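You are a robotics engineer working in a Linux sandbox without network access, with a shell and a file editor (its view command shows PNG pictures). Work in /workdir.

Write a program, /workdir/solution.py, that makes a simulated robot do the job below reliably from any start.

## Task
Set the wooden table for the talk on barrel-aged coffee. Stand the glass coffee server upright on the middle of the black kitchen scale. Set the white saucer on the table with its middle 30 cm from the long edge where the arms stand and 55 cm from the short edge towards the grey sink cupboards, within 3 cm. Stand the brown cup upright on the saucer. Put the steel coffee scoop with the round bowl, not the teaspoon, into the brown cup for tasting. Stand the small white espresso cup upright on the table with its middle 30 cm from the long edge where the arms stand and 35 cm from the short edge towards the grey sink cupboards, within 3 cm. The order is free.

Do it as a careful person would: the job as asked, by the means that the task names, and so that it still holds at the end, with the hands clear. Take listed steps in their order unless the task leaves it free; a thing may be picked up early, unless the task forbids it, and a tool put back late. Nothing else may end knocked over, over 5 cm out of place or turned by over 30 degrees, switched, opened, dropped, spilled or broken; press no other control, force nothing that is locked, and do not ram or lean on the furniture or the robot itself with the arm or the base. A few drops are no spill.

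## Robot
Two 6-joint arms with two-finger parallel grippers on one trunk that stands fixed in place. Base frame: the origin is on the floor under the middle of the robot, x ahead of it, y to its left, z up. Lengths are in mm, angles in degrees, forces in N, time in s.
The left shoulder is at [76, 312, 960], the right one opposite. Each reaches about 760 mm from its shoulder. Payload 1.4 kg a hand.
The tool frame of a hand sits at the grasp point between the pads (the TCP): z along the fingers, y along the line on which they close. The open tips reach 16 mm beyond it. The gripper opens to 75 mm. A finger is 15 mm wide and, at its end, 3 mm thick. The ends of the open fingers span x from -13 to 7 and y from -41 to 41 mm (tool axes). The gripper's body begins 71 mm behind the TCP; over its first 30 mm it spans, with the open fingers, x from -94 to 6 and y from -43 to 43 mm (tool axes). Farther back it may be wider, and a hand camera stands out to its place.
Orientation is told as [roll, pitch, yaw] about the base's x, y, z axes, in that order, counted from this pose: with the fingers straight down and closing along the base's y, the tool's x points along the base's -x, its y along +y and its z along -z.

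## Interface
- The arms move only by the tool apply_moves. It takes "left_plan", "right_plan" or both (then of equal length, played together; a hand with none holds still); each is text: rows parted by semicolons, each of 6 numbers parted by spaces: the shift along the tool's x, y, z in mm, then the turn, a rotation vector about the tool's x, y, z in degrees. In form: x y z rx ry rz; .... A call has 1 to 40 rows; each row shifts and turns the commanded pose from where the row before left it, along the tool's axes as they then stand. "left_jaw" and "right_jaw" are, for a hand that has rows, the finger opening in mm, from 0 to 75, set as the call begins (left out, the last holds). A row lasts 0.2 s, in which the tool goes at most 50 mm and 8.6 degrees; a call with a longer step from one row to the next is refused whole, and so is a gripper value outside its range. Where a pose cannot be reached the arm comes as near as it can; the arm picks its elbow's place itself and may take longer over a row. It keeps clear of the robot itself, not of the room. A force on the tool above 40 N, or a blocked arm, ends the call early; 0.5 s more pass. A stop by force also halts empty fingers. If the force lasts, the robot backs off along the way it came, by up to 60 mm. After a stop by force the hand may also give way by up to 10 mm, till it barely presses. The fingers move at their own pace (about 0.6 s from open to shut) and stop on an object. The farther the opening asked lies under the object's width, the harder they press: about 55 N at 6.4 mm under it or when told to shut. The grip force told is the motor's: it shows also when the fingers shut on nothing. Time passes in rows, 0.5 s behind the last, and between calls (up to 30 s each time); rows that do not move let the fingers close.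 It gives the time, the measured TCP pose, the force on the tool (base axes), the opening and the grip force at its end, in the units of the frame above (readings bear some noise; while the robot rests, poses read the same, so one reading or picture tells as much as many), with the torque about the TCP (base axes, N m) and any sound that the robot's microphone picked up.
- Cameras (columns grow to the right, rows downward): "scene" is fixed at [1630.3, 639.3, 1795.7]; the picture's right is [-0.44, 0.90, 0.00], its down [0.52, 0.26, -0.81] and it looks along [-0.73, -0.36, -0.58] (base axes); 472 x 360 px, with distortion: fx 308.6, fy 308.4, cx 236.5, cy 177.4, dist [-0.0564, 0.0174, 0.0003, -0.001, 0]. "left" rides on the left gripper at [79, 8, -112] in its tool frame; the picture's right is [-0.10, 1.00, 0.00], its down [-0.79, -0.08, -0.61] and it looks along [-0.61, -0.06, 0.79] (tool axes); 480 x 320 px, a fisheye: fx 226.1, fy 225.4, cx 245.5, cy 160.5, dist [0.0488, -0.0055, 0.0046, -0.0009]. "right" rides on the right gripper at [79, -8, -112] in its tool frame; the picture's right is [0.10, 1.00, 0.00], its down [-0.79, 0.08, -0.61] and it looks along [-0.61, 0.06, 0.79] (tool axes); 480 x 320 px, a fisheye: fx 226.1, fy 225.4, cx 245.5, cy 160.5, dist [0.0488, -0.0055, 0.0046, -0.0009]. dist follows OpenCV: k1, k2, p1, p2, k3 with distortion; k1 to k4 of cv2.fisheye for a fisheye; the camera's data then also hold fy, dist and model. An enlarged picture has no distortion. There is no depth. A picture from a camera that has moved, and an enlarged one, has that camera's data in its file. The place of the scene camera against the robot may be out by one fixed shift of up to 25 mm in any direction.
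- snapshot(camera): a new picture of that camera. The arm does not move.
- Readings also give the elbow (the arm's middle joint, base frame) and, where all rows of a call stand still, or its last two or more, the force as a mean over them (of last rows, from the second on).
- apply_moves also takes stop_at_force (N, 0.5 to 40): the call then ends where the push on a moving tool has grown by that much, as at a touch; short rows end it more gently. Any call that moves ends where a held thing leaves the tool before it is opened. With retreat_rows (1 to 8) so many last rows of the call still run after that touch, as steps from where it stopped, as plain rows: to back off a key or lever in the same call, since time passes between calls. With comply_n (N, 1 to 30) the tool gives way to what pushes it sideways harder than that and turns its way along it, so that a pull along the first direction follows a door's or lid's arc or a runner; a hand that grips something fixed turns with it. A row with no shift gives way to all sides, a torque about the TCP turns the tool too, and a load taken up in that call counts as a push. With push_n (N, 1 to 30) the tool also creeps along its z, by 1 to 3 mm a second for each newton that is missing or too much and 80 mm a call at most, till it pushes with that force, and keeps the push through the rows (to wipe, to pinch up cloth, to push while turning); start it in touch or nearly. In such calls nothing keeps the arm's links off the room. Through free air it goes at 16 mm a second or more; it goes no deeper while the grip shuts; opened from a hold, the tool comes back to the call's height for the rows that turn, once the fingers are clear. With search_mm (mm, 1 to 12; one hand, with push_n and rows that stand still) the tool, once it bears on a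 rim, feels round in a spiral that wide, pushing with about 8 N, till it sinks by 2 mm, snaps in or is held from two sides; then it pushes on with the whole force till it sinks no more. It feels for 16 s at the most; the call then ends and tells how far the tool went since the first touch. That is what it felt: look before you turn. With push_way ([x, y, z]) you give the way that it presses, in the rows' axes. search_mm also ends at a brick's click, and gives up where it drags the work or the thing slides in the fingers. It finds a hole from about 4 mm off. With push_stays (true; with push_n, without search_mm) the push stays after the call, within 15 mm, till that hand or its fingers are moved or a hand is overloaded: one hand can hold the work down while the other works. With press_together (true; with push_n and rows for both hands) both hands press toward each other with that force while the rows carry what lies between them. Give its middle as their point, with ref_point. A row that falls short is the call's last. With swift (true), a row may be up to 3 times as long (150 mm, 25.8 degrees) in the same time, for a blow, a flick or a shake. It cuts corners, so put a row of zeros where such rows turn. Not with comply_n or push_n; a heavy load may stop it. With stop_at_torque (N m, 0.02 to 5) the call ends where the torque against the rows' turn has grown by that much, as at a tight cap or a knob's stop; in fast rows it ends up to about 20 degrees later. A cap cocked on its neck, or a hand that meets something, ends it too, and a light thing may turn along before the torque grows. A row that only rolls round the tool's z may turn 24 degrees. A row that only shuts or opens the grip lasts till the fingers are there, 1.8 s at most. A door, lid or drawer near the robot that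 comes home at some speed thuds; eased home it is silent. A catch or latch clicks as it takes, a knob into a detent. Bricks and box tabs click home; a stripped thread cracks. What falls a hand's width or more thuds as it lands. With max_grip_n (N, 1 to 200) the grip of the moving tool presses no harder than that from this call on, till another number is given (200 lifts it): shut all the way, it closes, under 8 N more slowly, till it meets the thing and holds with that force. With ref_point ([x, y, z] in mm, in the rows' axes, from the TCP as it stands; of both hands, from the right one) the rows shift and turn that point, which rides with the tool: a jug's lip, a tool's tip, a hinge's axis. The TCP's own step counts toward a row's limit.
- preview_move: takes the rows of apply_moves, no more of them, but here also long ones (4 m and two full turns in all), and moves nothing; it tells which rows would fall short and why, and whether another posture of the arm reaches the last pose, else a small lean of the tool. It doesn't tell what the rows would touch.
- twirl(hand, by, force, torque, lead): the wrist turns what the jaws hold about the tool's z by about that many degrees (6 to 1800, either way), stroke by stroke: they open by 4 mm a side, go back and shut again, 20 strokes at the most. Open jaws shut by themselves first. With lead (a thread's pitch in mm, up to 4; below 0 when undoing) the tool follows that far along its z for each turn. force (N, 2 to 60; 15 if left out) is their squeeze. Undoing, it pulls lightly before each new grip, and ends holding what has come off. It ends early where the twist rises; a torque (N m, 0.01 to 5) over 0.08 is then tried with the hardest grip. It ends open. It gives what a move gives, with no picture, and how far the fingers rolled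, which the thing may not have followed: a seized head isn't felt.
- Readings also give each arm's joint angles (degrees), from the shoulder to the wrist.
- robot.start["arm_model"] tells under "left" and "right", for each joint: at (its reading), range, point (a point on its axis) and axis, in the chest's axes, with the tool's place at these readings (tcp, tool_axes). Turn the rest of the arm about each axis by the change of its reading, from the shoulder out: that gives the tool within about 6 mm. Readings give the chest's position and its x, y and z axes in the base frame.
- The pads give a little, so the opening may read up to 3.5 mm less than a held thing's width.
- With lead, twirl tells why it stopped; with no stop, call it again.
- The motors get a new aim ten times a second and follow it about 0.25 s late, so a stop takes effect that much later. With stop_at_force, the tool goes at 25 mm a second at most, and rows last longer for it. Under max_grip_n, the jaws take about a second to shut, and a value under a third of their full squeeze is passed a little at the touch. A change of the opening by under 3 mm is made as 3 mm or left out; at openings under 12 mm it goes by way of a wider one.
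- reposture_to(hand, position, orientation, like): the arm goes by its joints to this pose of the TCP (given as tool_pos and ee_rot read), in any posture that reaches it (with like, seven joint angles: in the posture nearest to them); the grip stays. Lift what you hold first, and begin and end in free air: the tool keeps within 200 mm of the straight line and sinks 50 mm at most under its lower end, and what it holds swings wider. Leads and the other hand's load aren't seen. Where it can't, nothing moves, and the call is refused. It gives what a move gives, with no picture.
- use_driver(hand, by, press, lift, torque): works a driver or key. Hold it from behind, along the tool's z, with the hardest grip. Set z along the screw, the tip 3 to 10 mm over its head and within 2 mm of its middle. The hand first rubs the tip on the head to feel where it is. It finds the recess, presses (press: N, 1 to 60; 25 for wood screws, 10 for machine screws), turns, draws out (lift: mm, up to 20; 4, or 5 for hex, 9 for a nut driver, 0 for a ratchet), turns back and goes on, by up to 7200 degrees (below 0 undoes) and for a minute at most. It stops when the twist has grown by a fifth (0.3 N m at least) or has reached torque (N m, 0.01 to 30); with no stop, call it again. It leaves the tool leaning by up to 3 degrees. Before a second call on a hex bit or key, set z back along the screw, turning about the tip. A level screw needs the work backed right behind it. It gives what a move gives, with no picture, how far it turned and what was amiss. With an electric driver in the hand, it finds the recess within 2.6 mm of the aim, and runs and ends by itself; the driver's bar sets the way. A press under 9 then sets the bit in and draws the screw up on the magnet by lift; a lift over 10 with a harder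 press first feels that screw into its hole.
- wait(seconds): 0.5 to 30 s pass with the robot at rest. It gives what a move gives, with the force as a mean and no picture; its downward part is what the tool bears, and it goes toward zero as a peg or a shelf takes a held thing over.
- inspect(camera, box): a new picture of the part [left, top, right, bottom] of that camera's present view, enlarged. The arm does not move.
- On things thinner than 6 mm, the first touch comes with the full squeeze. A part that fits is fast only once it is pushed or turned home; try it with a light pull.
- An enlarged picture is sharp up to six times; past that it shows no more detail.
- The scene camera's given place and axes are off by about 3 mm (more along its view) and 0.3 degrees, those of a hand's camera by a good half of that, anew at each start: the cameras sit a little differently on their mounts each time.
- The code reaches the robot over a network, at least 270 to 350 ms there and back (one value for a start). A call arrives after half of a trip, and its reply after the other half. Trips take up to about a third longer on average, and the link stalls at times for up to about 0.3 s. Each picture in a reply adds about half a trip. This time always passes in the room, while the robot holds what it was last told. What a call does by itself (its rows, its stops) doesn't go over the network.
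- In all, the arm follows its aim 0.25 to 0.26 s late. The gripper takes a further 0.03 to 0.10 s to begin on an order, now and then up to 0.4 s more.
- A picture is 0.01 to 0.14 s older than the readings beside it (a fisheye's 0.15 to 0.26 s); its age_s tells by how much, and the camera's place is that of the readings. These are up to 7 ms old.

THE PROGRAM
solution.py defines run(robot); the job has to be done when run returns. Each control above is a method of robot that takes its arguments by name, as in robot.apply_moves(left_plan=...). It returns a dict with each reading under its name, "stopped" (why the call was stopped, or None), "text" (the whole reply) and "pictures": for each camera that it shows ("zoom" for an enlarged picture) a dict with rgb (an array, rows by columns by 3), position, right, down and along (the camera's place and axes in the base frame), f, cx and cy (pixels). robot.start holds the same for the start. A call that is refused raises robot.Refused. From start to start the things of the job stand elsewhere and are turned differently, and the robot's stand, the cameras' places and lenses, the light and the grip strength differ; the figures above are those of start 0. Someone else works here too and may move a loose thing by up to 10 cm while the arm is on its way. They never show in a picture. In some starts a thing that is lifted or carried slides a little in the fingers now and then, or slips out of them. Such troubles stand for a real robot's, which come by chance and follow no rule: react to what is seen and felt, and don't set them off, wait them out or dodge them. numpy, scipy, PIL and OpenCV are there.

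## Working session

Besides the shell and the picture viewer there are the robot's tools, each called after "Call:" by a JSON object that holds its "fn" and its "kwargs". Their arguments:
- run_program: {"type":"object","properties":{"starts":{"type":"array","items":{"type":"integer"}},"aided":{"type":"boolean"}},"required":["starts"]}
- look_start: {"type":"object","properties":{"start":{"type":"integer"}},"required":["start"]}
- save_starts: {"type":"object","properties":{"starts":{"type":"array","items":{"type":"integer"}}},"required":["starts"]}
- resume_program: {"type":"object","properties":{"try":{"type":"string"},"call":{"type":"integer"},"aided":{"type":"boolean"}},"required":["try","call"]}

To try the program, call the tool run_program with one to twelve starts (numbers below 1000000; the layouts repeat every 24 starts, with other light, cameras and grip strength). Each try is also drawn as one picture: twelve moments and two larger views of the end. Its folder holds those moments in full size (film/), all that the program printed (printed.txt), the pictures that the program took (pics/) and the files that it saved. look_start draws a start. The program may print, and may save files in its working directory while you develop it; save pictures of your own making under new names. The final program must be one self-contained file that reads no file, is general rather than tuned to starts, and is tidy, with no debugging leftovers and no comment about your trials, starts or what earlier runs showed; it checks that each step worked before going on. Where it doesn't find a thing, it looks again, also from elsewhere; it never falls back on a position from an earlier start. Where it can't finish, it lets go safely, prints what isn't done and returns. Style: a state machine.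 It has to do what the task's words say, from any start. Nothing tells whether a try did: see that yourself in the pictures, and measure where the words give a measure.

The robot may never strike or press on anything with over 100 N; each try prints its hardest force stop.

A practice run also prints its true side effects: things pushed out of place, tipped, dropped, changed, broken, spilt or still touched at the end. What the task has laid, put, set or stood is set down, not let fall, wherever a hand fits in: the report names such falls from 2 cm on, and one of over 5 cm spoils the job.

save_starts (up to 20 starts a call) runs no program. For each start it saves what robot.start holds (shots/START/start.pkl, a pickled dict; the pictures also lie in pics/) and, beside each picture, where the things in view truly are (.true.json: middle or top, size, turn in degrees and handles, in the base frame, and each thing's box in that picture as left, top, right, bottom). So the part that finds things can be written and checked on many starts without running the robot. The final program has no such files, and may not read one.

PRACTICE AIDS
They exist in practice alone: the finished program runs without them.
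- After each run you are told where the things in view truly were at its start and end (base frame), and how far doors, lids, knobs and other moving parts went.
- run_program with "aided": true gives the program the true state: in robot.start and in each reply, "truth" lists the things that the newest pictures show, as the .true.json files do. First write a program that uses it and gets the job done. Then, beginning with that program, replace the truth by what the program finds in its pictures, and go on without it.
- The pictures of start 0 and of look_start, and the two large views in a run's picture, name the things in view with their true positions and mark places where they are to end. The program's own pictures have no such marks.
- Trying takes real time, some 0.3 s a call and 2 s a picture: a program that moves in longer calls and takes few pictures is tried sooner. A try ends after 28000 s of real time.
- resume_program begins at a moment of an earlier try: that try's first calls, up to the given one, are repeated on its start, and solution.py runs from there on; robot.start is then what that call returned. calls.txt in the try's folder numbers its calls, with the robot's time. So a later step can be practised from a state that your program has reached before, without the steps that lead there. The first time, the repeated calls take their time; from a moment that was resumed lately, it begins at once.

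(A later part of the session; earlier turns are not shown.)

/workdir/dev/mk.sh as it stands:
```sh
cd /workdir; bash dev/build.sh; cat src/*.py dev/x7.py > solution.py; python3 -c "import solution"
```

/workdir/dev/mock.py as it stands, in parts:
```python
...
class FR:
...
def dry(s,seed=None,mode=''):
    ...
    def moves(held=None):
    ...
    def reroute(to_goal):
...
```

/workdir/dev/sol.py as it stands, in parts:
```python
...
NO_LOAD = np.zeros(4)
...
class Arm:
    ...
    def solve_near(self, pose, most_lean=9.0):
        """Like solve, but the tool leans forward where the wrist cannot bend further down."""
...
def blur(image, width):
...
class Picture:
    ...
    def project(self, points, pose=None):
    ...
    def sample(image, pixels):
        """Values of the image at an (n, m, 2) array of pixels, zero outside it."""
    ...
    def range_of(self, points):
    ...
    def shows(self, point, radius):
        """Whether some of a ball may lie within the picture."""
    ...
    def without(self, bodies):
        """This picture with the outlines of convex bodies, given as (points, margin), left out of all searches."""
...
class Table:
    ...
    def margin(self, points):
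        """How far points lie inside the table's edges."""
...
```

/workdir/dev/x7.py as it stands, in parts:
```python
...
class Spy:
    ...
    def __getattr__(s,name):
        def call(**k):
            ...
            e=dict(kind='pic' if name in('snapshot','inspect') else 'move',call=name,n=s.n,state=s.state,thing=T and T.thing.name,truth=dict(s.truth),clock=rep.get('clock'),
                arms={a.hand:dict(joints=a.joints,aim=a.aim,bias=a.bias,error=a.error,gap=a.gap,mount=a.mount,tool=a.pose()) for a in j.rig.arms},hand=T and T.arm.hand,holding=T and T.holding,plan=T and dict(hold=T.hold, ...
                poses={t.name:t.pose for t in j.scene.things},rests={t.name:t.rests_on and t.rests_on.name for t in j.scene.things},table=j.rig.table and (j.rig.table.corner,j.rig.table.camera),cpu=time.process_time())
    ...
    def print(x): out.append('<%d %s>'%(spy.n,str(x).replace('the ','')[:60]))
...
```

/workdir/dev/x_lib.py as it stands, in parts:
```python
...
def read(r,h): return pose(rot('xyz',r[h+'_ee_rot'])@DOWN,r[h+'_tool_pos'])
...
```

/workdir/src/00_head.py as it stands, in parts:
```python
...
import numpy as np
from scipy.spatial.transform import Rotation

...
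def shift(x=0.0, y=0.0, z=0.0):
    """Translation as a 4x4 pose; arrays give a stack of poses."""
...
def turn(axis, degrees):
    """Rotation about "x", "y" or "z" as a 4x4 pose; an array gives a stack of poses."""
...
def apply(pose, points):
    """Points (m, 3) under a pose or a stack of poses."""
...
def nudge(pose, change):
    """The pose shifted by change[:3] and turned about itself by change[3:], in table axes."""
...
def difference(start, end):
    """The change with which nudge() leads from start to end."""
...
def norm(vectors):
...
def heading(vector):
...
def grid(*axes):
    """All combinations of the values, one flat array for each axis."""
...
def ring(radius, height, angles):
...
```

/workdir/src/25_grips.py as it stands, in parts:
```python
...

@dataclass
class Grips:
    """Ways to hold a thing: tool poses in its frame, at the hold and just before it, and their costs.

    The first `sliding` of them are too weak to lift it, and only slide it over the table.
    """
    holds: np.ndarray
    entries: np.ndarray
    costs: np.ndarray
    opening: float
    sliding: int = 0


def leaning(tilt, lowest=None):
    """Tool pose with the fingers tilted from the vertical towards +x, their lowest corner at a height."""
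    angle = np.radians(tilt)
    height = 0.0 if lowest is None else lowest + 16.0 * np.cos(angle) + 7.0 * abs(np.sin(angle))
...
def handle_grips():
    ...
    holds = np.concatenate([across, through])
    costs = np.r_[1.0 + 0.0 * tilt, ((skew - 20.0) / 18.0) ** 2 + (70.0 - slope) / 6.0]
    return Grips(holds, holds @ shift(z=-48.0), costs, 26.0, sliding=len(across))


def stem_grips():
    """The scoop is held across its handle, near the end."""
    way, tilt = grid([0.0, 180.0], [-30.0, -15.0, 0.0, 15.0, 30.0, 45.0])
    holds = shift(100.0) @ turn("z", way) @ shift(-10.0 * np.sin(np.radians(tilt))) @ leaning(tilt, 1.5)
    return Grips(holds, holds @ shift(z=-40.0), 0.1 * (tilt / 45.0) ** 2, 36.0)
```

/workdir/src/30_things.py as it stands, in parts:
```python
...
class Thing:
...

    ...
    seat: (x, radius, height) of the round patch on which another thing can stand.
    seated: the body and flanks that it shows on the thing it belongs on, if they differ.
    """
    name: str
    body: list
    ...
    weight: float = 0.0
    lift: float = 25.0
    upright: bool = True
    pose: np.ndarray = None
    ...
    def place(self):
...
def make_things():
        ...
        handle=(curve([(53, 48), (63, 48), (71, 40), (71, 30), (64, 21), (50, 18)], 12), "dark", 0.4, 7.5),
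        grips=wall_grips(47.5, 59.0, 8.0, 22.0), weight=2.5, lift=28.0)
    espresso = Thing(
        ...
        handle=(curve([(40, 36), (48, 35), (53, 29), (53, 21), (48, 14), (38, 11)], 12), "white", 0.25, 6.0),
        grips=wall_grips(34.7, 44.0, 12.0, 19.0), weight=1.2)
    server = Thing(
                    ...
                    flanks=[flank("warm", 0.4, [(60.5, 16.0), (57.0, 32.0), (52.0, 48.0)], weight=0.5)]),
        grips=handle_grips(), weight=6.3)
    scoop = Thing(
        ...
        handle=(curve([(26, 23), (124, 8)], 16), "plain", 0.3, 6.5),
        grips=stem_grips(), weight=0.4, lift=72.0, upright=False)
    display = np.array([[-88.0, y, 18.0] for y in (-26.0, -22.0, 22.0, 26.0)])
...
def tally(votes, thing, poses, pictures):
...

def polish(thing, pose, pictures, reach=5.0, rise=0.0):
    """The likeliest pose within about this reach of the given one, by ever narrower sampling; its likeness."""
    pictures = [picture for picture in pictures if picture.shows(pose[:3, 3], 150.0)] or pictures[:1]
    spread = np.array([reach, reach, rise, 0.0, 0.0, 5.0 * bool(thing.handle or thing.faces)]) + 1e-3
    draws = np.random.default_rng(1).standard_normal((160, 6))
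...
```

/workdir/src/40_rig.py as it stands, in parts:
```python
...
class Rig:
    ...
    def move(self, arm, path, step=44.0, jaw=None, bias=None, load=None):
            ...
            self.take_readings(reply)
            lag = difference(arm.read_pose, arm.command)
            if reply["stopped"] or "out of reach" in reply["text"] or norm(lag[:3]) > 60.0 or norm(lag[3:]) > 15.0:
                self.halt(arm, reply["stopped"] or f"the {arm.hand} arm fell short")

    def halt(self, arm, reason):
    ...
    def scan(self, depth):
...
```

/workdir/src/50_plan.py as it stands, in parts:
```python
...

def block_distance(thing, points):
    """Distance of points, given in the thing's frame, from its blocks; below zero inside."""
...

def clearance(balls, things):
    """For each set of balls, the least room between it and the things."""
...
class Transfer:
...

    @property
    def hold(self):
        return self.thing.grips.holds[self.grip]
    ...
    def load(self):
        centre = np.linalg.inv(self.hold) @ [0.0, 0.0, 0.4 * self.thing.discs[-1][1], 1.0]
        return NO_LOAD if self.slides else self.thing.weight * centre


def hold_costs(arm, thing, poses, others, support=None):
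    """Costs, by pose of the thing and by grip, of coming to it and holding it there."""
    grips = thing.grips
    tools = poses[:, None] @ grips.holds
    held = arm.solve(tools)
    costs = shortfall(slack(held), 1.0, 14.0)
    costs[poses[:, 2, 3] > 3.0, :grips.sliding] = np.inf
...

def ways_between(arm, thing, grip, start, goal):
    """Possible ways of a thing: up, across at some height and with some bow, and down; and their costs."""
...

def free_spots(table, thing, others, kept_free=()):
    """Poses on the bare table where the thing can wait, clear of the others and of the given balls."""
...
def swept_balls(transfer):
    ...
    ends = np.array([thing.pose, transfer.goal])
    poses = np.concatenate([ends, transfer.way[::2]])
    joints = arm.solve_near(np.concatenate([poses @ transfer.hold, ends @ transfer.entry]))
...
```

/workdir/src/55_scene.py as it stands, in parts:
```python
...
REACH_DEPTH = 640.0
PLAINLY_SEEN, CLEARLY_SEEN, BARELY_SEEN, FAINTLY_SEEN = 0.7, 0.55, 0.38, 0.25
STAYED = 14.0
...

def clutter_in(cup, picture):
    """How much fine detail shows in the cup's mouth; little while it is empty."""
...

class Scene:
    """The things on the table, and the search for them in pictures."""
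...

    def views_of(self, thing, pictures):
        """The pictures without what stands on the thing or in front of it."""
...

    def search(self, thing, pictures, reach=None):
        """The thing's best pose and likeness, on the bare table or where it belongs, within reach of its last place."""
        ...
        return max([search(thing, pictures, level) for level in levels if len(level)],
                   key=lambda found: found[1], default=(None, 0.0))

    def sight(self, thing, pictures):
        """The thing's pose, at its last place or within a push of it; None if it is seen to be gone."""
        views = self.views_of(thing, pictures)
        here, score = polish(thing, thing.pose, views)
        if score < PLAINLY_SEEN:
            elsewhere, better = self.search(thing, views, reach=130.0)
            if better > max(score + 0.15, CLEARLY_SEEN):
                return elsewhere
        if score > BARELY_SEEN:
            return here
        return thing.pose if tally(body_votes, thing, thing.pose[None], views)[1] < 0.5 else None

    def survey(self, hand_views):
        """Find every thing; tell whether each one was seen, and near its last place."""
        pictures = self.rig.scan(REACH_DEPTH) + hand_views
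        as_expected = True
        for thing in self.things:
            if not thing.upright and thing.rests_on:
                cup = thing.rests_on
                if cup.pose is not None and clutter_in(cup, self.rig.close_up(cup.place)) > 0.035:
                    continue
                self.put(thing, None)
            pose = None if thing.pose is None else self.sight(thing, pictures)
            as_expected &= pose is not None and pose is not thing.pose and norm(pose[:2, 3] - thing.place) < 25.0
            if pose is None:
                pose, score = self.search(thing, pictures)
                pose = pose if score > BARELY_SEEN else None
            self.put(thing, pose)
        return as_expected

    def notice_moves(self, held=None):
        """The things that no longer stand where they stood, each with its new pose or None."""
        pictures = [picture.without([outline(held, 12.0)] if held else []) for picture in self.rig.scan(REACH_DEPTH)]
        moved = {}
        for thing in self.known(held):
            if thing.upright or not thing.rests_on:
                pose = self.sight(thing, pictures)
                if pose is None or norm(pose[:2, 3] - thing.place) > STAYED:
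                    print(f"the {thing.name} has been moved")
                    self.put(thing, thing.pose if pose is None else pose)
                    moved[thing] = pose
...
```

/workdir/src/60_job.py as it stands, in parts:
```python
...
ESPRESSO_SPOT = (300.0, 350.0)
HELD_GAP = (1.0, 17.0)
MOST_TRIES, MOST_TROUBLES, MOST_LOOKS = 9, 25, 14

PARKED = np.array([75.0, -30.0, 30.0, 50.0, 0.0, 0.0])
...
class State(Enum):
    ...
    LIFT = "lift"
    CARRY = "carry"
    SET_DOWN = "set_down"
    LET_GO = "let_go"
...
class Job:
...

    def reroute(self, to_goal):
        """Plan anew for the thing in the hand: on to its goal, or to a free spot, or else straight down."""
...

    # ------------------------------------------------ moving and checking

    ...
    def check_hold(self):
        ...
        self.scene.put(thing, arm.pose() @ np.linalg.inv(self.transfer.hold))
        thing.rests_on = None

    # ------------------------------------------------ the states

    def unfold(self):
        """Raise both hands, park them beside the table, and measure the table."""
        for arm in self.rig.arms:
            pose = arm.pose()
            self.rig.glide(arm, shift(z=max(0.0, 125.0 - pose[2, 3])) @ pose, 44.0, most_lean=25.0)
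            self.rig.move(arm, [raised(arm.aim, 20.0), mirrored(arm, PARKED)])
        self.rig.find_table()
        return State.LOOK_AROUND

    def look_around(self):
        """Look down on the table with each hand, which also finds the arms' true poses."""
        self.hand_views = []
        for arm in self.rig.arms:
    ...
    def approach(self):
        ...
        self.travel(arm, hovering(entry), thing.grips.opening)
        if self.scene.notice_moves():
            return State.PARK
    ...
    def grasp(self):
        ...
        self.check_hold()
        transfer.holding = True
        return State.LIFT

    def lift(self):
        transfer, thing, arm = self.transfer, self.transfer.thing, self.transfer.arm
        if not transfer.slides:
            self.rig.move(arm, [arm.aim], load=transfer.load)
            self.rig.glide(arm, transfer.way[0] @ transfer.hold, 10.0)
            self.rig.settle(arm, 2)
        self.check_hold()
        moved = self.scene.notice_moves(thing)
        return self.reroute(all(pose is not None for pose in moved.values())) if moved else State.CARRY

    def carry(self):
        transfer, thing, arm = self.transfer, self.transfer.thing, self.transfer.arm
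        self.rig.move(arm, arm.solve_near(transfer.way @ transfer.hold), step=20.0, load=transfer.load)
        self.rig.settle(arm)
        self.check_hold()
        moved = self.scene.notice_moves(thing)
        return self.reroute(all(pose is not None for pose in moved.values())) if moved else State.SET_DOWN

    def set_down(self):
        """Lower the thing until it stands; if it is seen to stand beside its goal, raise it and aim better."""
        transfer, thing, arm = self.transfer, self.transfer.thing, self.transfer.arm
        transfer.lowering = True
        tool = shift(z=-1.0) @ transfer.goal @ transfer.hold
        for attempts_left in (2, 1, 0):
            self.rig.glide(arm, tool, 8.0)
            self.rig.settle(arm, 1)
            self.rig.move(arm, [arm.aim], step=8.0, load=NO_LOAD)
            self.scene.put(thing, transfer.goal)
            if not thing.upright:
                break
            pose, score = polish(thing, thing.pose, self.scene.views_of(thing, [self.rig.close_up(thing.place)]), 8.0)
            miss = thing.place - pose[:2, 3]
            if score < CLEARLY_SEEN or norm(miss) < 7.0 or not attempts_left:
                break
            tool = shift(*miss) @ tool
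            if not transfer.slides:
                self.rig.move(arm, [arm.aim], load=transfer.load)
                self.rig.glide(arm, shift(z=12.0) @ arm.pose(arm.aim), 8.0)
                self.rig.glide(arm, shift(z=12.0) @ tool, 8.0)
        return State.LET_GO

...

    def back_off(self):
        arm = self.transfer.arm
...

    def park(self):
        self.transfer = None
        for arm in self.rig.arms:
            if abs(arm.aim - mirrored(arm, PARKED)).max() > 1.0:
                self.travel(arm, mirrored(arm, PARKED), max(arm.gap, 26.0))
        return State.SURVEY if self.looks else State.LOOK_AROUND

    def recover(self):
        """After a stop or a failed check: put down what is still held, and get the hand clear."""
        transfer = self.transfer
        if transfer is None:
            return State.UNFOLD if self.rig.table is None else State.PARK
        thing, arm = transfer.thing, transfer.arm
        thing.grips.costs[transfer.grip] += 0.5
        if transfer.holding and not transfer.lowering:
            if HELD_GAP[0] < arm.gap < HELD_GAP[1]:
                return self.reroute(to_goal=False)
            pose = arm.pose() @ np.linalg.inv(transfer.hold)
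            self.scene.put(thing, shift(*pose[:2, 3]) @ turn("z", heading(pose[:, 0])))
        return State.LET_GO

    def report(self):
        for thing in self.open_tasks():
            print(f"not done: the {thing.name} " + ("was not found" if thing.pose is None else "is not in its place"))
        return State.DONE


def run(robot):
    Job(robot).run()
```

View /workdir/dev/m.png

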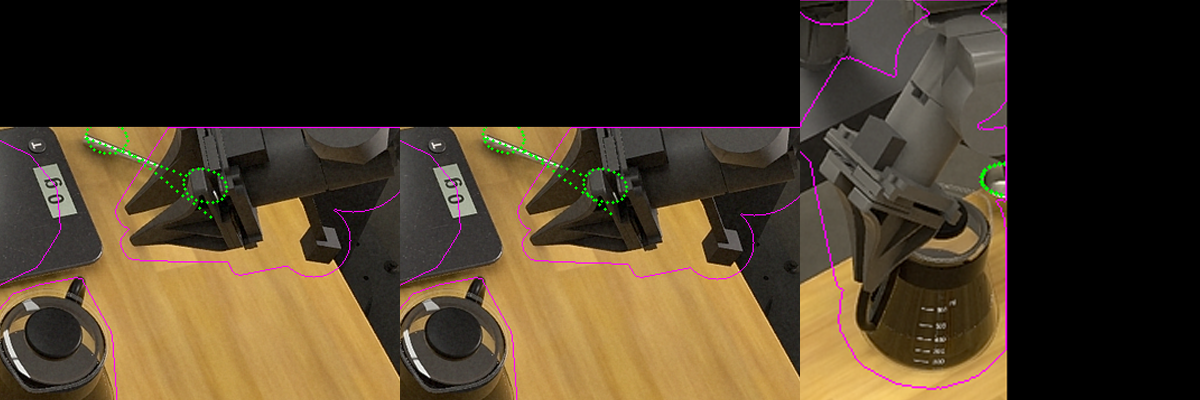

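```bash
cd /workdir; rm -rf src_old2; cp -r src src_old2; python3 - <<'E'
import re
def sub(f,a,b,n=1):
    s=open(f).read();assert s.count(a)>=1,(f,a);open(f,'w').write(s.replace(a,b) if n==0 else s.replace(a,b,n))
def between(f,a,b,new):
    s=open(f).read();i=s.index(a);j=s.index(b,i);open(f,'w').write(s[:i]+new+s[j:])

sub('src/00_head.py','from scipy.spatial','from scipy.ndimage import maximum_filter1d\nfrom scipy.spatial')
# grips
sub('src/25_grips.py','((skew - 20.0) / 18.0) ** 2','((skew - 16.0) / 13.0) ** 2')
sub('src/25_grips.py','''    """The scoop is held across its handle, near the end."""
    way, tilt = grid([0.0, 180.0], [-30.0, -15.0, 0.0, 15.0, 30.0, 45.0])
''','''    """The scoop is held across its handle, near the end, with the fingers' backs clear of its bowl."""
    way, tilt = grid([0.0, 180.0], [-30.0, -15.0, 0.0, 15.0, 30.0, 45.0])
    way, tilt = (values[(way == 0.0) | (tilt > -30.0)] for values in (way, tilt))
''')
# things
f='src/30_things.py'
sub(f,'''    seated: the body and flanks that it shows on the thing it belongs on, if they differ.
''','''    seated: the body and flanks that it shows on the thing it belongs on, if they differ.
    lift, highest: how high it is carried over whatever it passes, and over the table at most.
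''')
sub(f,'    lift: float = 25.0\n','    lift: float = 18.0\n    highest: float = 85.0\n')
sub(f,', weight=2.5, lift=28.0)',', weight=2.5)')
sub(f,'weight=1.2)','weight=1.2, lift=14.0)')
sub(f,'weight=6.3)','weight=6.3, lift=23.0, highest=54.0)')
sub(f,'weight=0.4, lift=72.0, upright=False','weight=0.4, highest=160.0, upright=False')
sub(f,'def polish(thing, pose, pictures, reach=5.0, rise=0.0):','def polish(thing, pose, pictures, reach=5.0, rise=0.0, lean=0.0):')
sub(f,'[reach, reach, rise, 0.0, 0.0, 5.0','[reach, reach, rise, lean, lean, 5.0')
# rig
f='src/40_rig.py'
sub(f,'''            lag = difference(arm.read_pose, arm.command)
            if reply["stopped"] or "out of reach" in reply["text"] or norm(lag[:3]) > 60.0 or norm(lag[3:]) > 15.0:
                self.halt(arm, reply["stopped"] or f"the {arm.hand} arm fell short")
''','''            if reply["stopped"] or "out of reach" in reply["text"]:
                self.halt(arm, reply["stopped"] or f"the {arm.hand} arm cannot reach its aim")
        if abs(arm.joints - arm.aim).max() > 15.0:
            self.halt(arm, f"the {arm.hand} arm fell short")
''')
# plan
f='src/50_plan.py'
between(f,'def block_distance','def clearance','''def block_offsets(thing, points):
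    """For each of the thing's blocks, how far beside it and how far above it the points lie, given in its frame."""
    x, y, z = np.moveaxis(points.astype(np.float32), -1, 0)
    for middle, length, width, radius, top in thing.blocks:
        yield np.hypot((abs(x - middle) - length).clip(0.0), (abs(y) - width).clip(0.0)) - radius, z - top


def block_distance(thing, points):
    """Distance of points, given in the thing's frame, from its blocks; below zero inside."""
    return np.min([np.hypot(beside.clip(0.0), above.clip(0.0)) + np.maximum(beside, above).clip(None, 0.0)
                   for beside, above in block_offsets(thing, points)], 0)


def headroom(balls, things, margin):
    """For each set of balls, how high it passes over those things that come within the margin of it."""
    least, radius = np.full(balls.shape[:-2], 200.0), balls[..., 3] + margin
    for thing in things:
        for beside, above in block_offsets(thing, apply(np.linalg.inv(thing.pose), balls[..., :3])):
            dip = np.sqrt((radius ** 2 - beside.clip(0.0) ** 2).clip(0.0)) - margin
            least = np.minimum(least, np.where(beside < radius, above - dip, 200.0).min(-1))
    return least


''')
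between(f,'@dataclass\nclass Transfer','    @property\n    def hold','''@dataclass
class Transfer:
    """One pick and place: who holds the thing how, where it goes by which poses, and how far it has got."""
    thing: Thing
    arm: Arm
    grip: int
    start: np.ndarray
    goal: np.ndarray
    way: np.ndarray
    cost: float
    gap: float = None
    passed: int = 0
    returning: bool = False
    lowering: bool = False

''')
sub(f,'''        return NO_LOAD if self.slides else self.thing.weight * centre
''','''        return NO_LOAD if self.slides else self.thing.weight * centre

    def stretch_end(self):
        """Where on the way to stop next: a little further on, or where it has risen to pass over something."""
        ahead = self.way[self.passed:]
        length = np.cumsum(norm(np.diff((ahead @ self.hold)[:, :3, 3], axis=0)))
        risen = self.thing.upright & (ahead[1:, 2, 3] > max(ahead[0, 2, 3] + 3.0, ahead[:, 2, 3].max() - 5.0))
        return self.passed + 1 + int(np.argmax((length > 65.0) | (length >= length[-1]) | risen))
''')
between(f,'def ways_between','def free_spots','''def lines_between(arm, thing, hold, goal):
    """Straight and bowed lines of poses from where the thing is to the goal, and their costs."""
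    share = np.linspace(0.0, 1.0, 25)
    change = difference(thing.pose, goal)
    if thing.upright:
        line = nudge(thing.pose, share[:, None] * change)
    else:
        joints = arm.solve_near(np.array([thing.pose, shift(z=50.0 * (goal[2, 3] > 3.0)) @ goal]) @ hold)
        line = arm.pose(joints[0] + share[:, None] * (joints[1] - joints[0])) @ np.linalg.inv(hold)
    bow, peak = grid([-1.0, 1.0], [40.0, 85.0, 140.0, 220.0], [0.3, 0.5, 0.7])[::2][::-1][::-1] if False else (None, None)
    side, bow, peak = (np.r_[straight, values] for straight, values
                       in zip((0.0, 0.0, 0.5), grid([-1.0, 1.0], [40.0, 85.0, 140.0, 220.0], [0.25, 0.5, 0.75])))
    arch = np.sin(np.pi / 2 * np.minimum(share / peak[:, None], (1.0 - share) / (1.0 - peak[:, None])))
    aside = (side * bow)[:, None] * arch / (norm(change[:2]) + 20.0)
    return shift(-aside * change[1], aside * change[0]) @ line, bow / 400.0


def skimming(arm, thing, hold, ways, others, margin):
    """The ways with each pose just high enough to pass over the table and over what is within the margin."""
    body = carry_balls(ways, thing_balls(thing))
    balls = np.concatenate([body, *arm_balls(arm, arm.solve_near(ways @ hold), 10.0)], -2)
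    rise = thing.lift - np.minimum(body[..., 2].min(-1), headroom(balls, others, margin))
    height = maximum_filter1d(ways[..., 2, 3] + rise, 3)
    return shift(z=height - ways[..., 2, 3]) @ ways


def best_way(arm, thing, grip, goal, others, table):
    """The cheapest way on which this arm can carry the thing, and its cost; low ways are the cheap ones."""
    hold = thing.grips.holds[grip]
    ways, costs = lines_between(arm, thing, hold, goal)
    if grip >= thing.grips.sliding:
        ways = np.concatenate([skimming(arm, thing, hold, ways, others, margin) for margin in (8.0, 18.0)])
        costs = np.tile(costs, 2)
    joints, body = arm.solve_near(ways @ hold), carry_balls(ways, thing_balls(thing))
    risk = shortfall(thing.highest - body[..., 2].min(-1), 0.0, thing.highest - thing.lift)
    costs = costs + 0.5 * shortfall(slack(joints).min(1), 0.0, 10.0) + 0.5 * risk.max(1) + 2.0 * risk.mean(1)
    usable = np.isfinite(costs) & (abs(np.diff(joints, axis=1)).max((1, 2)) < 30.0)
    usable &= table.margin(ways[..., :3, 3]).min(1) > 25.0
    if not usable.any():
        return None, np.inf
    room = np.minimum(arm_clearance(arm, joints[usable], 10.0, others), clearance(body[usable], others))
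    costs = costs[usable] + shortfall(room.min(1), 7.0, 20.0)
    return ways[usable][np.argmin(costs)], costs.min()


def way_back(transfer, others):
    """The transfer that leads back along the way it came, to the nearest spot where the thing can stand."""
    thing, arm = transfer.thing, transfer.arm
    way = transfer.way[transfer.passed::-1]
    spots = shift(z=-way[:, 2, 3]) @ way
    room = np.minimum(clearance(carry_balls(spots, thing_balls(thing)), others),
                      arm_clearance(arm, arm.solve_near(spots @ transfer.hold), thing.grips.opening, others))
    goal = transfer.start
    if thing.upright and room.max() > 7.0:
        stop = int(np.argmax(room > min(15.0, room.max() - 1.0)))
        way, goal = way[:stop + 1], spots[stop]
    if not transfer.slides:
        way = skimming(arm, thing, transfer.hold, way, others, 8.0)
    return replace(transfer, goal=goal, way=way, passed=0, returning=True)


def best_transfer(arms, table, thing, goals, goal_costs, around, support=None):
    """The best single pick and place of the thing to one of the goal poses, or None."""
    others = [other for other in around if other.rests_on is not thing]
    if not len(goals) or any(other.upright and other.rests_on is thing for other in around):
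        return None
    options = []
    for arm in arms:
        pick = hold_costs(arm, thing, thing.pose[None], around, thing.rests_on)[0] + thing.grips.costs
        if np.isfinite(pick).any():
            swing = abs(difference(thing.pose, goals)[:, 5]) if thing.upright else 0.0
            costs = hold_costs(arm, thing, goals, others, support) + pick + (goal_costs + swing / 400.0)[:, None]
            order = np.argsort(costs, axis=None)[:60]
            options += [(costs.flat[k], arm, *np.unravel_index(k, costs.shape)) for k in order if np.isfinite(costs.flat[k])]
    best = None
    for count, (cost, arm, goal, grip) in enumerate(sorted(options, key=lambda option: option[0])):
        if best is not None and (cost > best.cost or count > 25):
            break
        way, more = best_way(arm, thing, grip, goals[goal], others, table)
        if cost + more < (np.inf if best is None else best.cost):
            best = Transfer(thing, arm, grip, thing.pose, goals[goal], way, cost + more)
    return best


''')
sub(f,'''    bow, peak = grid([-1.0, 1.0], [40.0, 85.0, 140.0, 220.0], [0.3, 0.5, 0.7])[::2][::-1][::-1] if False else (None, None)
''','')
sub(f,'transfer.way[::2]','transfer.way[::3]')

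# scene
f='src/55_scene.py'
between(f,'def clutter_in','class Scene','''def holds_something(cup, picture):
    """Whether the picture looks well into the cup and shows more there than its plain white inside."""
    mouth = apply(cup.pose, np.vstack([ring(radius, 58.0, np.arange(0.0, 360.0, 4.0)) for radius in range(4, 35, 2)]))
    pixels, distance = picture.project(mouth[None]), picture.range_of(mouth.mean(0))
    if picture.sample(picture.visible, pixels).min() < 0.99 or picture.pose[2, 3] - mouth[0, 2] < 0.55 * distance:
        return False
    light, millimetre = picture.channels["light"], picture.shot["f"] / distance
    detail = abs(blur(light, 1.5 * millimetre) - blur(light, 5.0 * millimetre))
    return np.quantile(picture.sample(detail, pixels), 0.9) > 0.08


''')
s=open(f).read();s=s[:s.index('    def sight(')]+'''    def sight(self, thing, pictures):
        """The thing's pose, at its last place or within a push of it; None if it is seen to be gone."""
        views = self.views_of(thing, pictures)
        here, score = polish(thing, thing.pose, views)
        hidden = tally(body_votes, thing, thing.pose[None], views)[1] < 0.5
        if score < SURELY_SEEN:
            other, better = self.search(thing, views, reach=130.0 if score < PLAINLY_SEEN else 7.0)
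            telling = norm(other[:2, 3] - thing.place) > STAYED or shows_its_turn(thing, other, views)
            if telling and better > max(score + 0.15, PLAINLY_SEEN if hidden else CLEARLY_SEEN):
                return other
        if score > BARELY_SEEN:
            return here
        return thing.pose if hidden else None

    def lies_in_cup(self, thing, hand_views):
        cup = thing.belongs_on
        return cup.pose is not None and any(
            holds_something(cup, view.without([outline(other, 2.0) for other in self.in_front_of(cup, view)]))
            for view in [self.rig.close_up(cup.place)] + hand_views)

    def survey(self, hand_views):
        """Find every thing; tell whether each one was seen, and near its last place."""
        pictures = self.rig.scan(REACH_DEPTH) + hand_views
        as_expected = True
        for thing in self.things:
            if not thing.upright and thing.rests_on:
                if self.lies_in_cup(thing, hand_views):
                    continue
                if not hand_views:
                    return False
                self.put(thing, None)
            pose = None if thing.pose is None else self.sight(thing, pictures)
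            as_expected &= pose is not None and pose is not thing.pose and norm(pose[:2, 3] - thing.place) < 25.0
            if pose is None:
                pose, score = self.search(thing, pictures)
                pose = pose if score > (BARELY_SEEN if thing.upright else CLEARLY_SEEN) else None
            self.put(thing, pose)
        return as_expected

    def notice_moves(self, place, held=None):
        """Whether something around this place no longer stands where it stood; its new pose is noted."""
        picture = self.rig.close_up(place, 220.0).without([outline(held, 14.0)] if held else [])
        moved = False
        for thing in self.known(held):
            if (thing.upright or not thing.rests_on) and picture.shows(thing.pose[:3, 3], 100.0):
                pose = self.sight(thing, [picture])
                if pose is None or norm(pose[:2, 3] - thing.place) > STAYED:
                    print(f"the {thing.name} has been moved")
                    self.put(thing, thing.pose if pose is None else pose)
                    moved = True
        return moved


''';open(f,'w').write(s)
sub(f,'PLAINLY_SEEN, CLEARLY_SEEN, BARELY_SEEN, FAINTLY_SEEN = 0.7,','SURELY_SEEN, PLAINLY_SEEN, CLEARLY_SEEN, BARELY_SEEN, FAINTLY_SEEN = 0.9, 0.7,')
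between(f,'    def views_of','    def search','''    def in_front_of(self, thing, picture):
        """The others that are nearer to the camera, without those under or on the thing."""
        return [other for other in self.known(thing, *stack_under(thing)) if thing not in stack_under(other)
                and picture.range_of(other.pose[:3, 3]) < picture.range_of(thing.pose[:3, 3])]

    def views_of(self, thing, pictures):
        """The pictures without what stands on the thing or in front of it."""
        on_top = [other for other in self.known() if thing in stack_under(other)]
        return [picture.without([outline(other, 2.0) for other in on_top + self.in_front_of(thing, picture)])
                for picture in pictures if picture.shows(thing.pose[:3, 3], 250.0)] or pictures[:1]

''')
sub(f,'''key=lambda found: found[1], default=(None, 0.0))''','''key=lambda found: found[1], default=(thing.pose, 0.0))''')
sub(f,'def holds_something','''def shows_its_turn(thing, pose, pictures):
    """Whether the parts that tell how the thing is turned are seen at this pose."""
    agreement, seen = tally(turn_votes, thing, pose[None], pictures)
    return bool(np.all(agreement > 0.35 * np.maximum(seen, 0.4)))


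def holds_something''')

# job
f='src/60_job.py'
between(f,'    def reroute','    # ------------------------------------------------ moving','')
sub(f,'''    CARRY = "carry"
''','''    WATCH = "watch"
    CARRY = "carry"
    TURN_BACK = "turn_back"
''')
sub(f,'''        thing.rests_on = None

''','''        thing.rests_on = None

    def has_slipped(self):
        """Whether the thing has shifted in the fingers, or hangs too low to pass onto what it is to stand on."""
        transfer, thing, arm = self.transfer, self.transfer.thing, self.transfer.arm
        if transfer.slides or norm(thing.place - transfer.goal[:2, 3]) < 45.0:
            return False
        if abs(arm.gap - transfer.gap) > 0.9:
            return True
        if not thing.upright or transfer.goal[2, 3] < 3.0:
            return False
        pose, score = polish(replace(thing, seated={}), thing.pose, [self.rig.look(arm)], 4.0, rise=5.0, lean=4.0)
        lowest = carry_balls(np.array([thing.pose, pose]), thing_balls(thing))[..., 2].min(-1)
        return thing is self.server and (score < BARELY_SEEN or lowest[0] - lowest[1] > thing.lift - 4.0)

''')
sub(f,'if self.scene.notice_moves():','if self.scene.notice_moves(thing.place):')
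sub(f,'        transfer.holding = True\n','        transfer.gap = arm.gap\n')
between(f,'    def lift(self)','    def back_off','''    def lift(self):
        transfer, arm = self.transfer, self.transfer.arm
        if not transfer.slides:
            self.rig.move(arm, [arm.aim], load=transfer.load)
            self.rig.glide(arm, transfer.way[0] @ transfer.hold, 8.0)
            self.rig.settle(arm, 1)
        return State.WATCH

    def watch(self):
        """Between two stretches: is the thing held as it was, and does all else stand where it stood?"""
        transfer, thing = self.transfer, self.transfer.thing
        self.check_hold()
        if not transfer.returning:
            if self.has_slipped():
                print(f"the {thing.name} has slipped in the fingers")
                return State.TURN_BACK
            if self.scene.notice_moves(thing.place, thing):
                return State.TURN_BACK
        arrived = transfer.passed == len(transfer.way) - 1
        if not transfer.slides:
            self.rig.settle(transfer.arm, 2 if arrived else 1)
        return State.SET_DOWN if arrived else State.CARRY

    def carry(self):
        transfer, arm = self.transfer, self.transfer.arm
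        end = transfer.stretch_end()
        self.rig.move(arm, arm.solve_near(transfer.way[transfer.passed + 1:end + 1] @ transfer.hold), step=12.0)
        transfer.passed = end
        return State.WATCH

    def turn_back(self):
        self.transfer = way_back(self.transfer, self.scene.known(self.transfer.thing))
        return State.LIFT

    def set_down(self):
        """Lower the thing until it stands; if it is seen to stand beside its goal, raise it and aim better."""
        transfer, thing, arm = self.transfer, self.transfer.thing, self.transfer.arm
        transfer.lowering = True
        tool = transfer.goal @ transfer.hold
        for attempts_left in (2, 1, 0):
            self.rig.glide(arm, shift(z=-SINK) @ tool, 6.0)
            self.rig.move(arm, [arm.aim], step=6.0, load=NO_LOAD)
            self.scene.put(thing, transfer.goal)
            if transfer.returning or not thing.upright:
                break
            pose, score = polish(thing, thing.pose, self.scene.views_of(thing, [self.rig.close_up(thing.place)]), 8.0)
            miss = thing.place - pose[:2, 3]
            if score < CLEARLY_SEEN or norm(miss) < 7.0 or not attempts_left:
                break
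            raised_tool, tool = shift(z=thing.lift) @ tool, shift(*miss) @ tool
            if not transfer.slides:
                self.rig.move(arm, [arm.aim], load=transfer.load)
                self.rig.glide(arm, raised_tool, 8.0)
                self.rig.glide(arm, shift(z=thing.lift) @ tool, 8.0)
                self.rig.settle(arm, 1)
        return State.LET_GO

    def let_go(self):
        """Open the fingers and back out the way they came in."""
        transfer, arm = self.transfer, self.transfer.arm
        transfer.gap = None
        self.rig.jaws(arm, transfer.thing.grips.opening)
        tool = shift(z=SINK * transfer.lowering) @ arm.pose(arm.aim)
        self.rig.glide(arm, tool, 6.0)
        self.rig.glide(arm, tool @ np.linalg.inv(transfer.hold) @ transfer.entry, 10.0)
        return State.BACK_OFF

''')
between(f,'    def park(self)','    def report','''    def park(self):
        """Take the hands out of the way; after a transfer that did not go as planned, look around."""
        transfer, self.transfer = self.transfer, None
        for arm in self.rig.arms:
            if abs(arm.aim - mirrored(arm, PARKED)).max() > 1.0:
                self.travel(arm, mirrored(arm, PARKED), max(arm.gap, 26.0))
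        as_planned = transfer is not None and transfer.lowering and not transfer.returning
        return State.SURVEY if as_planned or self.looks >= MOST_LOOKS else State.LOOK_AROUND

    def recover(self):
        """After a stop or a failed check: put down what is still held, and get the hand clear."""
        transfer = self.transfer
        if transfer is None:
            return State.UNFOLD if self.rig.table is None else State.PARK
        thing, arm = transfer.thing, transfer.arm
        thing.grips.costs[transfer.grip] += 0.5
        if transfer.gap is None or transfer.lowering:
            return State.LET_GO
        pose = arm.pose() @ np.linalg.inv(transfer.hold)
        below = shift(*pose[:2, 3]) @ turn("z", heading(pose[:, 0]))
        if not HELD_GAP[0] < arm.gap < HELD_GAP[1]:
            self.scene.put(thing, below)
            return State.LET_GO
        if not transfer.returning:
            return State.TURN_BACK
        transfer.goal = below if thing.upright else shift(z=-pose[2, 3]) @ pose
        return State.SET_DOWN

''')
sub(f,'HELD_GAP = (1.0, 17.0)\n','HELD_GAP = (1.0, 17.0)\nSINK = 4.0\n')
sub('dev/x7.py','holding=T and T.holding','holding=T and T.gap is not None')
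E
bash dev/mk.sh; cat dev/mock.py
```

```text
from t9 import *
import sol
class FR:
    class Refused(Exception):pass
    def __init__(s,st):
        s.start=st;s.rep=dict(st);s.cmd={h:Arm(s,h).read_pose for h in HANDS};s.calls=0;s.low=0
    def apply_moves(s,**k):
        s.calls+=1
        for h,side in zip(HANDS,(1.,-1.)):
            if h+'_plan' in k:
                rows=k[h+'_plan'].split(';');assert len(rows)<=40
                for r in rows:
                    v=np.array(r.split(),float);assert norm(v[:3])<=50 and norm(v[3:])<=8.6,v
                    s.cmd[h]=s.cmd[h]@nudge(np.eye(4),v);q=solve_joints(side,s.cmd[h])
                    assert (q>JOINT_LOW-1.2).all() and (q<JOINT_HIGH+1.2).all(),q
                T=s.cmd[h];s.rep[h+'_tool_pos']=T[:3,3]+[0,0,900];s.rep[h+'_ee_rot']=Rotation.from_matrix((T@DOWN)[:3,:3]).as_euler('xyz',degrees=True)
                s.rep[h+'_joint angles']=[-side*q[0],q[1],0,q[2]+90,q[3],90+side*q[4],-side*q[5]]
                if h+'_jaw' in k: s.rep[h+'_finger_gap']=max(5.,k[h+'_jaw'])
        return dict(s.rep,stopped=None,text='')
def dry(s,seed=None,mode=''):
    st=pickle.load(open(f'/workdir/shots/{s}/start.pkl','rb'));fr=FR(st);job=Job(fr);rig=job.rig;sc=job.scene;tr,c=truth(s);out=[]
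    rng=np.random.default_rng(seed);sol.STIFFNESS=np.full(6,1e6)
    def ft(): rig.table=TB(c)
    rig.find_table=ft;rig.scan=lambda d:[];rig.look=lambda a:type('P',(),dict(shot=0));rig.close_up=lambda *a:None;rig.calibrate=lambda *a:None
    def survey(p):
        for t in sc.things:
            if t.pose is None: sc.put(t,tr[t.name])
        return True
    sc.survey=survey;sc.views_of=lambda *a:[];sol.polish=lambda t,p,*a,**k:(p,1.);job.before_the_hand=lambda:job.transfer.thing.pose
    victim=None if seed is None else sc.things[rng.integers(1,6)] if mode=='pick' else sc.things[rng.integers(0,3)];left=[victim]
    def moves(held=None):
        T=job.transfer
        if left[0] and (held is None and T.thing is victim if mode=='pick' else held is not None and held.belongs_on is victim):
            t=victim.rests_on or victim if mode!='pick' else victim
            for _ in range(200):
                a=rng.uniform(0,7);P=shift(*rng.uniform(40,100)*np.array([np.cos(a),np.sin(a)]))@t.pose;b=carry_balls(P,thing_balls(t))
                if clearance(b,[o for o in sc.known(t,held) if t not in stack_under(o)])>15 and rig.table.margin(b).min()>10: break
            else: return {}
            left[0]=None;sc.put(t,P);out.append('!'+t.name[:3]);return {t:P}
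        return {}
    sc.notice_moves=moves;ch=job.choose;rr=job.reroute
    def choose():
        r=ch();T=job.transfer
        if T: out.append('%s%s/%s%d(%.1f)'%(T.thing.name[:3],'' if (T.goal[2,3]>3 if T.thing.belongs_on else norm(T.goal[:3,3]-job.goal_point(T.thing))<1) else '*',T.arm.hand[0],T.grip,T.cost))
        return r
    def reroute(to_goal):
        r=rr(to_goal);out.append('RR-'+r.value+('G' if job.transfer.goal[2,3]>3 else ''));return r
    job.choose=choose;job.reroute=reroute;t0=time.time();job.run()
    print(s,seed,'OK ' if not job.open_tasks() else 'FAIL',' '.join(out),'%.0fs'%(time.time()-t0),flush=True);return job
if __name__=='__main__':
    mode=sys.argv[1]
    for a in sys.argv[2:]:
        dry(int(a)%24,None if mode=='none' else int(a),mode)
```

```bash
cd /workdir/dev; python3 - <<'E'
s=open('mock.py').read()
s=s.replace("def moves(held=None):","def moves(place,held=None):").replace("held is not None and held.belongs_on is victim)","held is not None and held.belongs_on is victim and norm(held.place-victim.place)<rng.uniform(60,300))")
s=s.replace("rr=job.reroute","rr=job.turn_back;job.has_slipped=lambda:False")
s=s.replace("""    def reroute(to_goal):
        r=rr(to_goal);out.append('RR-'+r.value+('G' if job.transfer.goal[2,3]>3 else ''));return r""","""    def reroute():
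        r=rr();out.append('BACK%d'%len(job.transfer.way));return r""").replace("job.reroute=reroute","job.turn_back=reroute")
s=s.replace("%s%s/%s%d(%.1f)'","%s%s/%s%d(%.1f,h%.0f)'").replace("T.grip,T.cost))","T.grip,T.cost,T.way[:,2,3].max()))")
open('mock.py','w').write(s)
E
(python3 mock.py none $(seq 0 11) > a.txt 2>&1 & python3 mock.py none $(seq 12 23) > b.txt 2>&1; wait); cat a.txt b.txt | cut -c1-220
```

```text
0 None OK  esp/l146(0.0,h13) ser/l21(2.1,h42) sau/l38(0.5,h17) bro/l104(0.2,h39) sco/l8(0.4,h96) 7s
1 None OK  esp/r57(0.0,h13) ser/l11(1.1,h43) sau/l9(0.1,h17) bro/r93(0.2,h39) sco/l2(1.4,h103) 7s
2 None OK  esp/r3(0.0,h13) ser/l9(1.5,h42) sau/l42(0.6,h17) bro/l134(0.2,h39) sco/l6(2.7,h100) 7s
3 None OK  esp/r33(0.0,h13) ser*/l6(1.6,h0) ser/l19(1.3,h46) sau/l9(0.0,h17) bro/l143(0.4,h39) sco/l3(1.5,h100) 5s
4 None OK  esp/r21(0.0,h13) ser/l19(1.4,h43) sau/l91(0.3,h17) bro/r88(0.3,h39) sco/l1(1.2,h103) 8s
not done: the scoop is not in its place
5 None FAIL esp/r147(0.0,h13) ser/l9(1.9,h43) sau/l5(0.1,h17) bro/l173(0.4,h39) 42s
6 None OK  esp/r183(0.0,h13) ser/l11(1.0,h42) sau/l83(0.0,h17) bro/l185(0.4,h39) sco/l1(0.7,h100) 7s
not done: the scoop is not in its place
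7 None FAIL esp/r107(0.2,h13) ser/l15(2.3,h42) sau/r24(0.3,h20) bro/r35(0.4,h39) 47s
8 None OK  esp/r69(0.0,h13) ser/r7(2.4,h42) sau/l71(0.1,h17) bro/r99(0.2,h39) sco/l2(1.4,h103) 6s
not done: the scoop is not in its place
9 None FAIL esp/r81(0.0,h13) ser*/l6(1.6,h0) ser/l19(1.0,h43) sau/l10(0.2,h17) bro/r142(0.3,h39) 38s
10 None OK  esp/r57(0.0,h13) ser/l11(1.0,h42) sau/l29(0.1,h17) bro/r64(0.3,h39) sco/l2(1.4,h103) 7s
11 None OK  esp/r111(0.0,h13) sau/l5(0.1,h17) bro/l68(0.2,h39) ser/l11(0.9,h42) sco*/l4(0.6,h21) sco/l2(0.4,h95) 11s
12 None OK  esp/r28(0.1,h13) ser*/l4(1.4,h0) ser/l19(1.1,h42) sau/l57(0.0,h17) bro/l148(0.3,h39) sco/l8(0.8,h100) 6s
13 None OK  esp/r142(0.1,h13) ser/l19(1.2,h43) sau/l50(0.2,h17) bro/l136(0.3,h39) sco/l2(0.6,h100) 8s
14 None OK  esp/r136(0.1,h13) ser/l9(1.4,h42) bro*/r194(0.6,h17) sau/r73(0.0,h17) bro/r23(0.4,h39) sco/l2(1.4,h103) 8s
15 None OK  esp/r134(0.0,h13) ser/l11(1.1,h42) sau/l94(0.2,h17) bro/l177(0.2,h39) sco/l8(0.8,h100) 7s
16 None OK  esp/r57(0.0,h13) ser*/r19(1.2,h29) ser/l19(1.0,h42) sau/l90(0.0,h17) bro/r94(0.3,h39) sco/r9(0.8,h100) 6s
17 None OK  esp/r3(0.0,h13) ser/l14(3.3,h42) sau/l84(0.1,h17) bro/l44(0.2,h39) sco/l3(0.6,h95) 5s
18 None OK  esp/r195(0.0,h13) ser*/l5(1.3,h0) ser/l11(1.2,h42) sau/l62(0.6,h17) bro/l8(0.2,h39) sco*/l5(0.4,h18) sco/l2(0.5,h96) 6s
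19 None OK  esp/r2(0.0,h13) ser/l19(1.1,h42) sau/l91(0.0,h17) bro/r3(0.2,h39) sco/l3(1.5,h100) 6s
20 None OK  esp/r153(0.0,h13) ser/l11(1.4,h45) sau/l68(0.2,h17) bro/l65(0.4,h39) sco/l7(1.0,h100) 7s
21 None OK  esp/r129(0.0,h13) ser/l19(1.0,h42) sau/l3(0.2,h17) bro/l95(0.4,h39) sco/l2(0.7,h100) 7s
22 None OK  esp/r45(0.0,h13) ser/l19(1.2,h46) sau/l0(0.2,h17) bro/l65(0.4,h39) sco/l8(0.7,h100) 7s
23 None OK  esp/r74(0.0,h13) ser*/r1(1.5,h0) ser/l19(1.2,h43) sau/l1(0.1,h17) bro/r86(0.2,h39) sco/l3(2.2,h103) 6s
```

```bash
cd /workdir/dev; cat > t38.py <<'E'
from mock import *
s=int(sys.argv[1]);orig=sol.best_way;cnt=[0]
def bw(arm,thing,grip,goal,others,table):
    r=orig(arm,thing,grip,goal,others,table)
    if thing.name=='scoop' and not np.isfinite(r[1]):
        cnt[0]+=1
        if cnt[0] in(1,9,20):
            hold=thing.grips.holds[grip];w,c=lines_between(arm,thing,hold,goal);w=skimming(arm,thing,hold,w,others,8.)
            J=arm.solve_near(w@hold);print(grip,goal[:3,3],'slack',slack(J[0]).round(),'\n',J[0][[0,12,24]],'z',w[0,:,2,3].round(),'margin',table.margin(w[0,:,:3,3]).min(),arm_clearance(arm,J[0],10.,others).round())
        if cnt[0]>20: sys.exit()
    return r
sol.best_way=bw;dry(s)
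E
for s in 5 7 9; do python3 t38.py $s; done 2>&1 | cut -c1-250
```

```text
3 [660.5  25.   32.8] slack [27. 27. 26. 25. 25. 24. 23. 23. 22. 21. 21. 21. 20. 20. 20. 20. 21. 21. 22. 22. 23. 16. 15. 17. 19.] 
 [[ 30.5  31.6 -16.7  60.7   4.2 -16. ]
 [  3.3  36.  -28.   45.2 -19.3  27.9]
 [-23.8  39.9 -31.   22.1 -42.9  71.8]] z [ 18.  18.  19.  19.  20.  21.  21.  22.  23.  24.  24.  25.  26.  26.  27.  28.  29.  29.  30.  30.  33.  83.  99. 100. 100.] margin 13.51308773665636 [107.  91.  77.  65.  53.  42.  35.  32.  32.  33.  41. 
2 [660.1  22.3  32.8] slack [ 6.  6.  6.  6.  5.  4.  2.  1.  0. -1. -1. -1. -1. -0.  1.  3.  5.  7.  9. 12. 14.  7.  2.  8. 12.] 
 [[ 32.1  47.1 -42.   82.1  -0.  -14.9]
 [  4.   52.6 -63.7  77.4 -19.9  35.6]
 [-24.2  41.9 -41.5  42.3 -39.8  86.2]] z [ 18.  19.  19.  20.  21.  22.  23.  23.  24.  25.  26.  26.  27.  28.  28.  29.  29.  30.  31.  31.  31.  74.  99. 100. 100.] margin 13.513087736656303 [ 92.  83.  72.  65.  58.  51.  44.  40.  37.  41.  47.
2 [653.3  12.1  37.2] slack [ 6.  7.  7.  4.  1. -0. -0.  1. -2. -9. -9. -9. -9.  1.  6. 15. 18. 20. 22. 22. 18. 20. 23. 25. 27.] 
 [[ 32.1  47.1 -41.9  82.1  -0.  -14.9]
 [ 10.7  56.3 -76.2  69.4  -9.2 -35.6]
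 [-10.8  40.9 -16.9 -15.1 -18.5 -56.4]] z [ 18.  19.  20.  21.  22.  23.  24.  25.  34.  94.  95.  95.  95.  68.  65.  41.  35.  33.  34.  54.  99. 102. 102. 103. 103.] margin 13.513087736656303 [ 92.  87.  71.  58.  43.  36.  32.  23.  24.  42.  33.
4 [460.  75.   0.] slack [10. 10. 10. 10. 11. 11. 11. 11. 12. 13. 13. 14. 14. 15. 15. 14. 14. 14. 13. 13. 13. 13. 13. 13. 13.] 
 [[-30.2  39.5 -28.7  78.2  30.  -87.9]
 [-32.4  43.3 -36.5  73.6   2.8 -18.2]
 [-34.5  46.7 -40.3  65.5 -24.3  51.6]] z [18. 20. 25. 30. 35. 39. 43. 47. 49. 51. 53. 53. 53. 53. 53. 51. 49. 47. 43. 39. 35. 30. 25. 20. 18.] margin -57.8251380285343 [127. 127. 127. 128. 128. 128. 126. 126. 125. 126. 126. 125. 121. 117. 115. 115. 
7 [510. 175.   0.] slack [9. 9. 9. 9. 8. 8. 8. 8. 8. 8. 8. 7. 7. 7. 7. 7. 7. 7. 7. 6. 6. 6. 6. 6. 6.] 
 [[-29.4  39.9 -28.9  79.   -0.   92.6]
 [-25.9  42.3 -32.9  80.6  -0.    5.1]
 [-22.3  44.6 -37.   82.4   0.  -82.3]] z [17. 17. 17. 17. 17. 17. 17. 17. 17. 17. 17. 17. 17. 17. 17. 17. 17. 17. 17. 17. 17. 17. 17. 17. 17.] margin 14.649319363523489 [130. 133. 136. 139. 143. 142. 137. 133. 123. 111. 102.  95.  91.  89.  92.  97.
4 [460. 225.   0.] slack [10. 10. 10. 10. 11. 11. 11. 12. 13. 13. 14. 15. 16. 16. 16. 17. 17. 18. 19. 19. 20. 21. 22. 23. 24.] 
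 [[-30.2  39.5 -28.7  78.2  30.  -87.9]
 [-23.8  35.1 -22.9  72.5   0.7  -8.9]
 [-17.3  30.6 -14.3  63.9 -28.5  70.2]] z [18. 21. 27. 33. 39. 45. 50. 54. 58. 60. 62. 62. 62. 62. 62. 60. 58. 54. 50. 45. 39. 33. 27. 21. 18.] margin -66.69448148105676 [127. 128. 129. 131. 131. 129. 128. 128. 127. 128. 125. 120. 117. 116. 118. 122.
2 [660.1 -77.7  32.8] slack [ 5.  5.  5.  5.  4.  4.  5. 10.  5. -4. -9. -9. -9. -9. -9. -9. -9. -9. -9. -9. -9. -9. -9. -9. -9.] 
 [[ -1.7  44.8 -37.5  82.7   0.   -3.7]
 [-17.8  60.  -76.2  80.2 -16.2  37.3]
 [-33.8  61.5 -76.2  52.8 -32.5  78.4]] z [ 18.  19.  19.  20.  21.  22.  22.  23.  24.  25.  26.  26.  27.  27.  28.  29.  29.  30.  30.  31.  48.  94.  99. 100. 100.] margin 22.53259075447835 [ 51.  50.  47.  44.  41.  39.  45.  52.  63.  77.  91. 
3 [660.1 -77.7  32.8] slack [30. 30. 28. 26. 24. 22. 20. 18. 16. 13. 11.  9.  7.  6.  4.  2.  1.  1.  1.  1. -9. -9. -9. -9. -9.] 
 [[ -2.2  26.7  -9.4  57.7   1.1  -4. ]
 [-15.8  48.4 -49.6  57.  -24.8  37.7]
 [-29.4  64.  -76.2  48.8 -50.7  79.5]] z [ 18.  18.  19.  20.  20.  21.  21.  22.  23.  24.  24.  25.  26.  26.  27.  28.  29.  29.  30.  31.  70.  97.  99. 100. 100.] margin 22.53259075447835 [68. 58. 50. 41. 34. 34. 40. 50. 65. 82. 98. 90. 83. 78.
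2 [649.8 -88.3  37.2] slack [ 5.  6.  6.  6.  3. -1. -2. -9. -9. -9. -9. -9. -9. -9. -9. -9. -9. -9. -9. -9. -9. -9. -9. -9. -2.] 
 [[ -1.7  44.8 -37.6  82.7   0.   -3.7]
 [ -9.9  63.6 -76.2  62.3 -13.1 -29.4]
 [-18.   67.2 -65.4   7.7 -26.1 -55. ]] z [ 18.  19.  20.  21.  22.  24.  25.  26.  26.  27.  28.  29.  30.  31.  31.  32.  38.  54.  94. 101. 102. 102. 102. 103. 103.] margin 22.53259075447835 [51. 50. 44. 35. 30. 31. 34. 35. 38. 41. 44. 42. 43. 46.
```

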